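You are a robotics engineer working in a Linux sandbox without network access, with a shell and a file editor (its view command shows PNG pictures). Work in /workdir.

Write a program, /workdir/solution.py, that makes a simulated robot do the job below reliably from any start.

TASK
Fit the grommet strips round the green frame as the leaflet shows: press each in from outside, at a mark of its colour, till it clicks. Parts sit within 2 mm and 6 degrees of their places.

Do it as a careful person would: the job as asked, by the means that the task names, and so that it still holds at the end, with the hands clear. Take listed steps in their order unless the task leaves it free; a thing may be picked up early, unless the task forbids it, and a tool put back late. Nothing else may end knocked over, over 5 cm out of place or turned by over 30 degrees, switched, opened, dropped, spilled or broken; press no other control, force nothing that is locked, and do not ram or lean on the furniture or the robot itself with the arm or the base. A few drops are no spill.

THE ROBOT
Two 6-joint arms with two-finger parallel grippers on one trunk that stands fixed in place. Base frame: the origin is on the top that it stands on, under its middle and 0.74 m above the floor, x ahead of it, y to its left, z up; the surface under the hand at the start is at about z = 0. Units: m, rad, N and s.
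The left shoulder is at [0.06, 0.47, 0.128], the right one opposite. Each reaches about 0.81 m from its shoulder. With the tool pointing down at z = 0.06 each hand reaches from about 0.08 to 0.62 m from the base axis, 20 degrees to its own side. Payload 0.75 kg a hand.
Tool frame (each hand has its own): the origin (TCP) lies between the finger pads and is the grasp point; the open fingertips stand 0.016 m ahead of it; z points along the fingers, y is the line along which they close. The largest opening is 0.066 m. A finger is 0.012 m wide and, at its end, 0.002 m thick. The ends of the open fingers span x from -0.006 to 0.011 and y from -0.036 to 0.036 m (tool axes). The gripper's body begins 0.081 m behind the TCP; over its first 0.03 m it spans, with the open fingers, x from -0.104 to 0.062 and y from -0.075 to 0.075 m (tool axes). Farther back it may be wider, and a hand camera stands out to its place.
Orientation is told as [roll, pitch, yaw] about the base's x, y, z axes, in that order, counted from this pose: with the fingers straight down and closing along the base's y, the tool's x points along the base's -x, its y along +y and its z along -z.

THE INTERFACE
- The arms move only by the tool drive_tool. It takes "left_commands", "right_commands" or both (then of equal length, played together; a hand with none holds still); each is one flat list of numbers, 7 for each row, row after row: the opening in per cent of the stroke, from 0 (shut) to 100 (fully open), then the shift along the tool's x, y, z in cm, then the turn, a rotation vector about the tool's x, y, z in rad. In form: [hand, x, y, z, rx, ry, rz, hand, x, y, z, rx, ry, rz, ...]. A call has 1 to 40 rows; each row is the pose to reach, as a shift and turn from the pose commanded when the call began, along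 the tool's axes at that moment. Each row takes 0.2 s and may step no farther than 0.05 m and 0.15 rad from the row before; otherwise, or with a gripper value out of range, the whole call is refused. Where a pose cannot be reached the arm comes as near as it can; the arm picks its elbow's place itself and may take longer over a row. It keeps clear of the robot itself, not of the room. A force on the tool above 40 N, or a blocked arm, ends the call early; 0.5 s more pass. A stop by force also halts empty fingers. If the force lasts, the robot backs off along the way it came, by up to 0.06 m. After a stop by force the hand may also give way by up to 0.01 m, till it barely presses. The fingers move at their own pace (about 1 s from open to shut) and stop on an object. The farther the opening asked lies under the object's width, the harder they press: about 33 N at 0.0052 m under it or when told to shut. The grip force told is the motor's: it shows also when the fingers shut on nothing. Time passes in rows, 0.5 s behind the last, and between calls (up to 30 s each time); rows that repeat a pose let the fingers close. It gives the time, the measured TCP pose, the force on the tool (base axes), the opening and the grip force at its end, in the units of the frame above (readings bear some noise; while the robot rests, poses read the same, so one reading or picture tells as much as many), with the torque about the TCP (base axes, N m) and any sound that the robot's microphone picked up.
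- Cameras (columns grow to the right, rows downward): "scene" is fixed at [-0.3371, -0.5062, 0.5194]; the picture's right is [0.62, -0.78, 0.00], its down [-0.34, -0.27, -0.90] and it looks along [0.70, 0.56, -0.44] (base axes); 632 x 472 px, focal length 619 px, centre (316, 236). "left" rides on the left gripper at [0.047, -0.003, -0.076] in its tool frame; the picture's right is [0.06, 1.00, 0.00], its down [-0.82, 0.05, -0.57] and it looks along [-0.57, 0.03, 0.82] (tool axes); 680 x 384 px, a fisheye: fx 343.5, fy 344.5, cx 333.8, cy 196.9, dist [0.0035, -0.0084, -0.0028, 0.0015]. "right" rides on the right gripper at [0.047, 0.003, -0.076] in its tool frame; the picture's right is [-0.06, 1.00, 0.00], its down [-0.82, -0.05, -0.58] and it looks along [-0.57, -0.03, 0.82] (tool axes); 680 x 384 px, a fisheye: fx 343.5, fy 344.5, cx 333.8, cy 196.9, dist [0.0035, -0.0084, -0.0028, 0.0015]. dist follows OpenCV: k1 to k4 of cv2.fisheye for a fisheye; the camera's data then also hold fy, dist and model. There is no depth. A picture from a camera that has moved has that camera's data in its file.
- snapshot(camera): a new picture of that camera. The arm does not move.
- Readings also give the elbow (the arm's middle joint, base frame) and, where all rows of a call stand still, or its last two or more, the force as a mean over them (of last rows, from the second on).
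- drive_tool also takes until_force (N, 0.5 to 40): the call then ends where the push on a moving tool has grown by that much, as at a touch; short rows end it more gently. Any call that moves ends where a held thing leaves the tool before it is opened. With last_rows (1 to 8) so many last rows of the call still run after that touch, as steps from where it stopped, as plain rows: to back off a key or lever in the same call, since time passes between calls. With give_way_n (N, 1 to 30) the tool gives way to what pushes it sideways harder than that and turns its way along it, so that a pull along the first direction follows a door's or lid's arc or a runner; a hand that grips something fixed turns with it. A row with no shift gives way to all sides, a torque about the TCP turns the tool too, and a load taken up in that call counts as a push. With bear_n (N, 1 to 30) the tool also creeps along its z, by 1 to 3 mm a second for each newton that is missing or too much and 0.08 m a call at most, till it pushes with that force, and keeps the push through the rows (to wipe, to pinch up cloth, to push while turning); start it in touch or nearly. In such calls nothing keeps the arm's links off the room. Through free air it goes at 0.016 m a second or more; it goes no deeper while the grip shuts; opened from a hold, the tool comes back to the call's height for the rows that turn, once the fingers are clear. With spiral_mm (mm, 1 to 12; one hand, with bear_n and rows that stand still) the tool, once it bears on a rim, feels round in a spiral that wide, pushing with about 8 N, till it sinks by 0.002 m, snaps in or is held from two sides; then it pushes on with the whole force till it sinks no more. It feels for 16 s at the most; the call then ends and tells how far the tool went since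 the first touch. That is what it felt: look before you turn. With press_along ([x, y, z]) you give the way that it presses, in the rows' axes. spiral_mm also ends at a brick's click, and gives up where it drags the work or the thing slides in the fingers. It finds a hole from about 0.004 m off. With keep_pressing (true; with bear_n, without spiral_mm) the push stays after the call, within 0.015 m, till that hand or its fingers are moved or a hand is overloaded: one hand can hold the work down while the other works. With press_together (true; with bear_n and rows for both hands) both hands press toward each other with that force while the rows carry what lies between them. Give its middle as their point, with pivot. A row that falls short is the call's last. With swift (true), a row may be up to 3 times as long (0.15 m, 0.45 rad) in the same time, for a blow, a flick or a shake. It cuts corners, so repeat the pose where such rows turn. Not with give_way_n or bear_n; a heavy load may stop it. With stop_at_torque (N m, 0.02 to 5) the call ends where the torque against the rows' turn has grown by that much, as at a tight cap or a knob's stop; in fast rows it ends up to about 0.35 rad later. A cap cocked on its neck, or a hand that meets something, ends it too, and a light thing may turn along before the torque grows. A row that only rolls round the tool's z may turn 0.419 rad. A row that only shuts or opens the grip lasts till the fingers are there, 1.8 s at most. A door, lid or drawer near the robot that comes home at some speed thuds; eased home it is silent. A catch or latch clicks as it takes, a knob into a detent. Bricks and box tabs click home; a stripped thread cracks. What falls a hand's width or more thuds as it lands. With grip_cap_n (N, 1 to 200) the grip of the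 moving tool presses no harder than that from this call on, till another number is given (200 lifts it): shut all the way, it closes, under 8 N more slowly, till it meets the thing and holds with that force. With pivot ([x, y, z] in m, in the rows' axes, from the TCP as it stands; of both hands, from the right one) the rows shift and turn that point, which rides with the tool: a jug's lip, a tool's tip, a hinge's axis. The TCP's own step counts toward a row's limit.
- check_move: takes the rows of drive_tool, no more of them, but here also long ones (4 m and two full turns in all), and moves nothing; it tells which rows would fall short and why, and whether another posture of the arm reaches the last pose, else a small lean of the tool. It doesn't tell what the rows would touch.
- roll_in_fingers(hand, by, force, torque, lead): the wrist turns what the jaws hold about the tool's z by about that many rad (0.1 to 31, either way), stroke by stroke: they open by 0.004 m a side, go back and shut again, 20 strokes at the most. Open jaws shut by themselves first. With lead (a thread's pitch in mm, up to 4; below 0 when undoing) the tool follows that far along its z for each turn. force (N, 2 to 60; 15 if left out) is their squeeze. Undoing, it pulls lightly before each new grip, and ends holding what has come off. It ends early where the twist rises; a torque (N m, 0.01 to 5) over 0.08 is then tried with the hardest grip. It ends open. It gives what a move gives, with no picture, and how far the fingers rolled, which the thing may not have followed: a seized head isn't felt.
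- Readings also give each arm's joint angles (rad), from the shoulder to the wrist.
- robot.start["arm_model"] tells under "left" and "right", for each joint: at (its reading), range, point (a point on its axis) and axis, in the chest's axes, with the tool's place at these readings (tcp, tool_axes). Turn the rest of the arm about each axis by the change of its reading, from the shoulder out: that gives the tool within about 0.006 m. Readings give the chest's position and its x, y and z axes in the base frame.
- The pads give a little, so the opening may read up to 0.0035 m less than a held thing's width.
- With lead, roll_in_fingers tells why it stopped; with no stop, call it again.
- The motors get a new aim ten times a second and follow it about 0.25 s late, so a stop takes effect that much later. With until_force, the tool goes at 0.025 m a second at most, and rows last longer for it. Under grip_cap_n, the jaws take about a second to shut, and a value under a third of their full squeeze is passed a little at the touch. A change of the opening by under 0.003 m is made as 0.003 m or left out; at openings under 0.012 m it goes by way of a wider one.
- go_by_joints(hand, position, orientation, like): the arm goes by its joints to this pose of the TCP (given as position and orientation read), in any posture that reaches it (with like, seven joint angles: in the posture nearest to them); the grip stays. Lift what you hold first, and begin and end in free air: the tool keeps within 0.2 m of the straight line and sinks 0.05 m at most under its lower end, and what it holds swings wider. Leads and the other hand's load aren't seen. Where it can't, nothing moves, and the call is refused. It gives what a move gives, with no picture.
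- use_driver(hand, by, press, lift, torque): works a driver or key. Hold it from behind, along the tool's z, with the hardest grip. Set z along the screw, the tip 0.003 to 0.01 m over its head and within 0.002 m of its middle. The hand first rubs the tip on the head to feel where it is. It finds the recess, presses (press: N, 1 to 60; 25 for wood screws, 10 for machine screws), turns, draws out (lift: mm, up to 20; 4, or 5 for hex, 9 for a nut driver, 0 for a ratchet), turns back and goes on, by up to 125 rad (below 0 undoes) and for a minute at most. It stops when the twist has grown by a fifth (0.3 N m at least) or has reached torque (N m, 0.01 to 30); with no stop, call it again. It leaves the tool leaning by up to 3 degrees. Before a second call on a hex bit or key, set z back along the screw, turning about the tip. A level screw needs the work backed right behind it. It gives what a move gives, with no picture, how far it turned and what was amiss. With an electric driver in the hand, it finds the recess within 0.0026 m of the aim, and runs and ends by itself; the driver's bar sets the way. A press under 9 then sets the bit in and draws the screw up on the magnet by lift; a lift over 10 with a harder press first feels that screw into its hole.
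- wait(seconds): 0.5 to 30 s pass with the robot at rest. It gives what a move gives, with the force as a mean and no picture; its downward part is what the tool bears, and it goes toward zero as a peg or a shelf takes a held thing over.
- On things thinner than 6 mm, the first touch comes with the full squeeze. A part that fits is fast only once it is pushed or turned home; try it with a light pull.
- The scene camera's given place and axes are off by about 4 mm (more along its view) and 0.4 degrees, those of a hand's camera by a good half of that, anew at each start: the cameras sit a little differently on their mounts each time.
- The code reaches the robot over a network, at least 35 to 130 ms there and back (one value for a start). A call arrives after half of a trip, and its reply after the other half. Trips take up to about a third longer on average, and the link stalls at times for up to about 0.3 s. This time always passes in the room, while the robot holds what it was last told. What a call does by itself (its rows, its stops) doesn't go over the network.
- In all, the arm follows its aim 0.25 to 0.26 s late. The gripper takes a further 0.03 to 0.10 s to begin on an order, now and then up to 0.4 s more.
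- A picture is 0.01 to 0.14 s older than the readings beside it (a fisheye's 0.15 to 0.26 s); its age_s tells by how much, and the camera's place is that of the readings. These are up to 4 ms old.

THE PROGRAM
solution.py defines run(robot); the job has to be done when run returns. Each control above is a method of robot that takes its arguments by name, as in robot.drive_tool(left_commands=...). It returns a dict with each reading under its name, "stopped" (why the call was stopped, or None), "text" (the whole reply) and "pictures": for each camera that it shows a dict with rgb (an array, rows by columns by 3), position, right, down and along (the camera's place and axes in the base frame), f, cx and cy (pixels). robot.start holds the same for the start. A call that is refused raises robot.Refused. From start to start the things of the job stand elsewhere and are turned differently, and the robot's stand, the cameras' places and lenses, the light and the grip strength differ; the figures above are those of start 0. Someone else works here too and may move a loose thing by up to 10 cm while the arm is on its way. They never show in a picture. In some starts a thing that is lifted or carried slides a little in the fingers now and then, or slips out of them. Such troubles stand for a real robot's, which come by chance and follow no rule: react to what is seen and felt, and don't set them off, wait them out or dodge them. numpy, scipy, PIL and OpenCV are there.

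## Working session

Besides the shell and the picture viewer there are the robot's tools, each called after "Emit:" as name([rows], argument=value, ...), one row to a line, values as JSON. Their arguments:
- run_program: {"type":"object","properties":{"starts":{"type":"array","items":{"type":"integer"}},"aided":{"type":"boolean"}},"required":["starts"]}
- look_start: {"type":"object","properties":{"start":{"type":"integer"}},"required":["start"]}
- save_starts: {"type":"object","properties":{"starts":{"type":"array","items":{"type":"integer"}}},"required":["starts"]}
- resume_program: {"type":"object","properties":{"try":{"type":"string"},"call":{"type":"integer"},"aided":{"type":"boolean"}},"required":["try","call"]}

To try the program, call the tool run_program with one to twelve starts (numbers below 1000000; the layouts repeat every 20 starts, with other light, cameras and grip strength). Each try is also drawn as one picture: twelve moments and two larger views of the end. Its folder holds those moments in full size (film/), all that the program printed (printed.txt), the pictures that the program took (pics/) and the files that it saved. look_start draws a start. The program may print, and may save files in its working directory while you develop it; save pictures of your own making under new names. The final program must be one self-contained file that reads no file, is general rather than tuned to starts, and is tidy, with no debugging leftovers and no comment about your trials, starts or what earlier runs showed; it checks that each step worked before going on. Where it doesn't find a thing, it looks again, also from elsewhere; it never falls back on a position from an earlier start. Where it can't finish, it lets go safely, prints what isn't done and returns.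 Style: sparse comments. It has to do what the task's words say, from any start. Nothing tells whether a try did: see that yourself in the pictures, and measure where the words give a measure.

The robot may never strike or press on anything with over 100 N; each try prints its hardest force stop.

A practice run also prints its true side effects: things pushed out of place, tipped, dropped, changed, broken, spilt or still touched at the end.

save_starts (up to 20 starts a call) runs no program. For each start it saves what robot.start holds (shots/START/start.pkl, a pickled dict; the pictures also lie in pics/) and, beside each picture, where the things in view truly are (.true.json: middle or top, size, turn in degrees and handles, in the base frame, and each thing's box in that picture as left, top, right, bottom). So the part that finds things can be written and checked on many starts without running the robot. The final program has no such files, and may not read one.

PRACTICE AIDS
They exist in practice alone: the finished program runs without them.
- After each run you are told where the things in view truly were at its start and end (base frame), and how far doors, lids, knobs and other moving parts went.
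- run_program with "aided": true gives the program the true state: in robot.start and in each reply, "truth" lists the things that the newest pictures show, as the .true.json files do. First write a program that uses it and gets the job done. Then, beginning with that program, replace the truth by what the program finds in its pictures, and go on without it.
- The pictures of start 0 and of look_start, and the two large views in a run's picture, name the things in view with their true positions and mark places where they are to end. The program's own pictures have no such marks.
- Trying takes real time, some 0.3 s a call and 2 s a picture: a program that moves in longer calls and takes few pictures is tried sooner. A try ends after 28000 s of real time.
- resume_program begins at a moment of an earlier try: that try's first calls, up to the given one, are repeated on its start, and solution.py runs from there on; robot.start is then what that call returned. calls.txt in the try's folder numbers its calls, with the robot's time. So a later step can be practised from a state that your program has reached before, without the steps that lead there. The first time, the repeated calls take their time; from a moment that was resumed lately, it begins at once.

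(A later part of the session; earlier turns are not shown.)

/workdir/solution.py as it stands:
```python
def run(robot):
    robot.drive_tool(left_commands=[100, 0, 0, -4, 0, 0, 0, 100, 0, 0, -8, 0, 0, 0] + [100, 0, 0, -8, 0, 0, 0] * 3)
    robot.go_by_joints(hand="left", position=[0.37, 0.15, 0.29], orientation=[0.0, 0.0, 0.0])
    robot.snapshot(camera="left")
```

```bash
cd /workdir; cp dev/final_solution.py solution.py; md5sum solution.py runs/052_start319/solution.py; grep -n "open(\|import " solution.py; python3 - <<'E'
import cv2,glob,numpy as np
t=[cv2.imread(sorted(glob.glob(f'runs/{r}/pics/*left.png'))[-1]) for r in ('053_start317','054_start310')]
cv2.imwrite('tmp/m.png',np.hstack(t))
E
```

```text
0fa2ff4c30591b2158f82901ce7569bf  solution.py
0fa2ff4c30591b2158f82901ce7569bf  runs/052_start319/solution.py
3:import contextlib
4:import itertools
6:import cv2
7:import numpy as np
8:from scipy import linalg, ndimage
```

View /workdir/tmp/m.png

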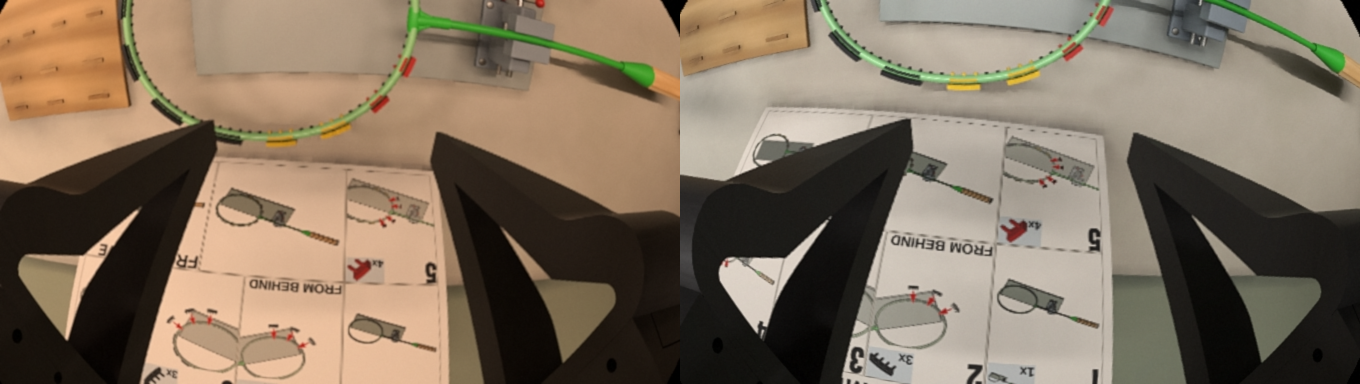

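View /workdir/runs/052_start310/film.png

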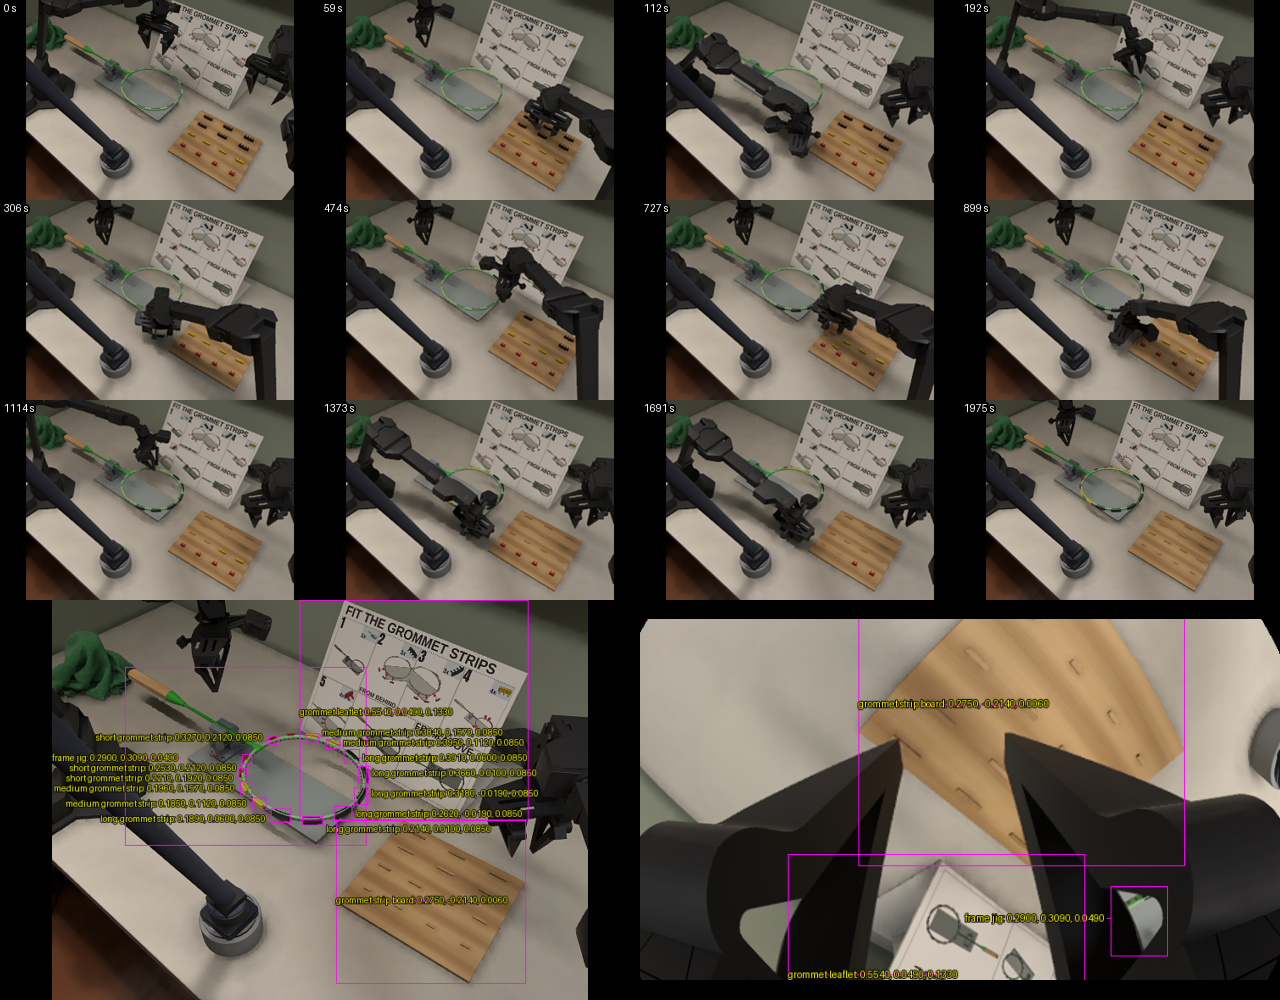

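View /workdir/runs/052_start317/film.png

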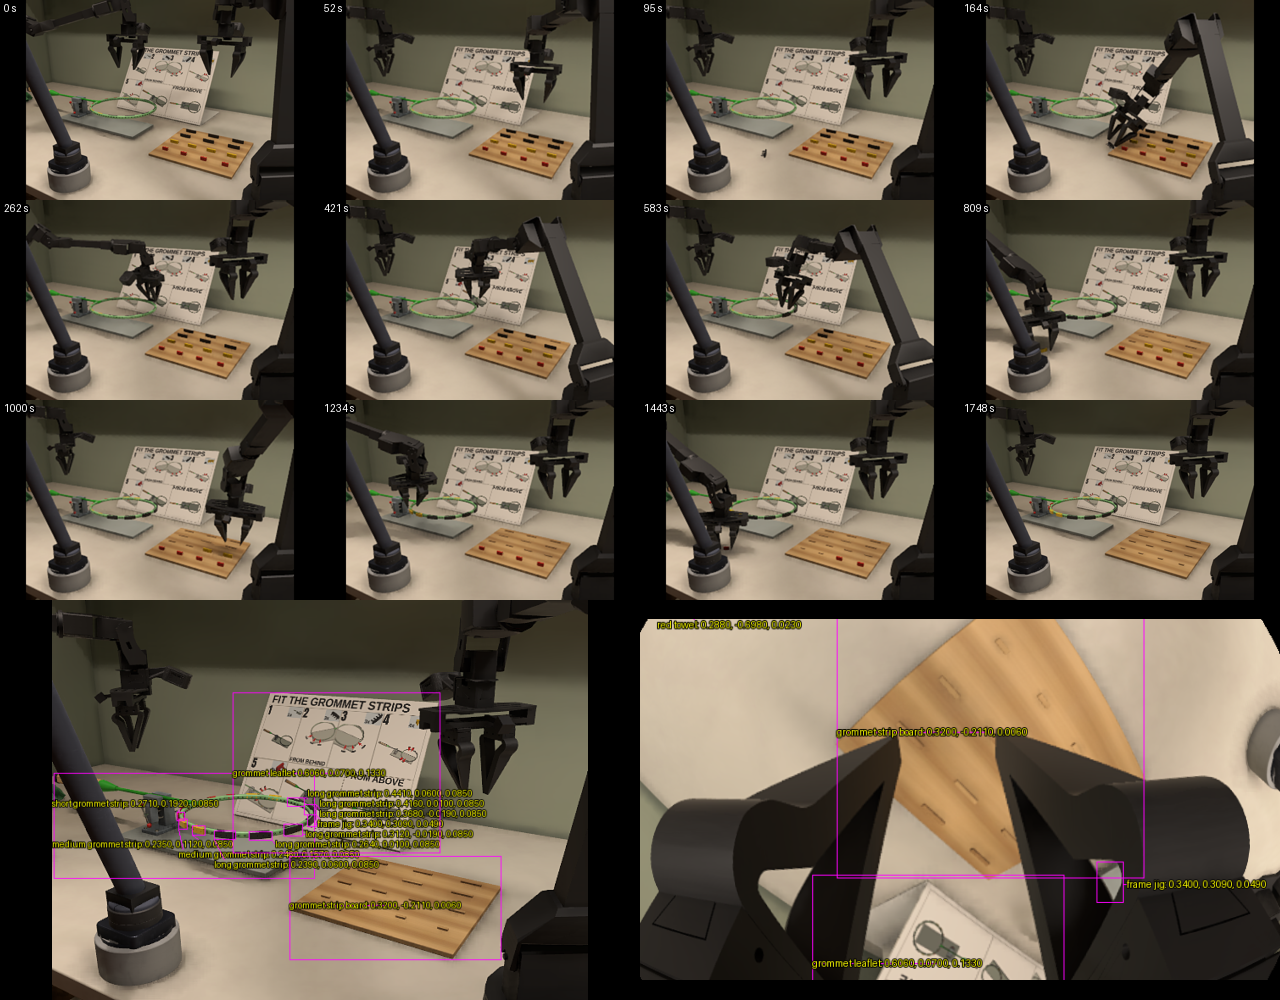

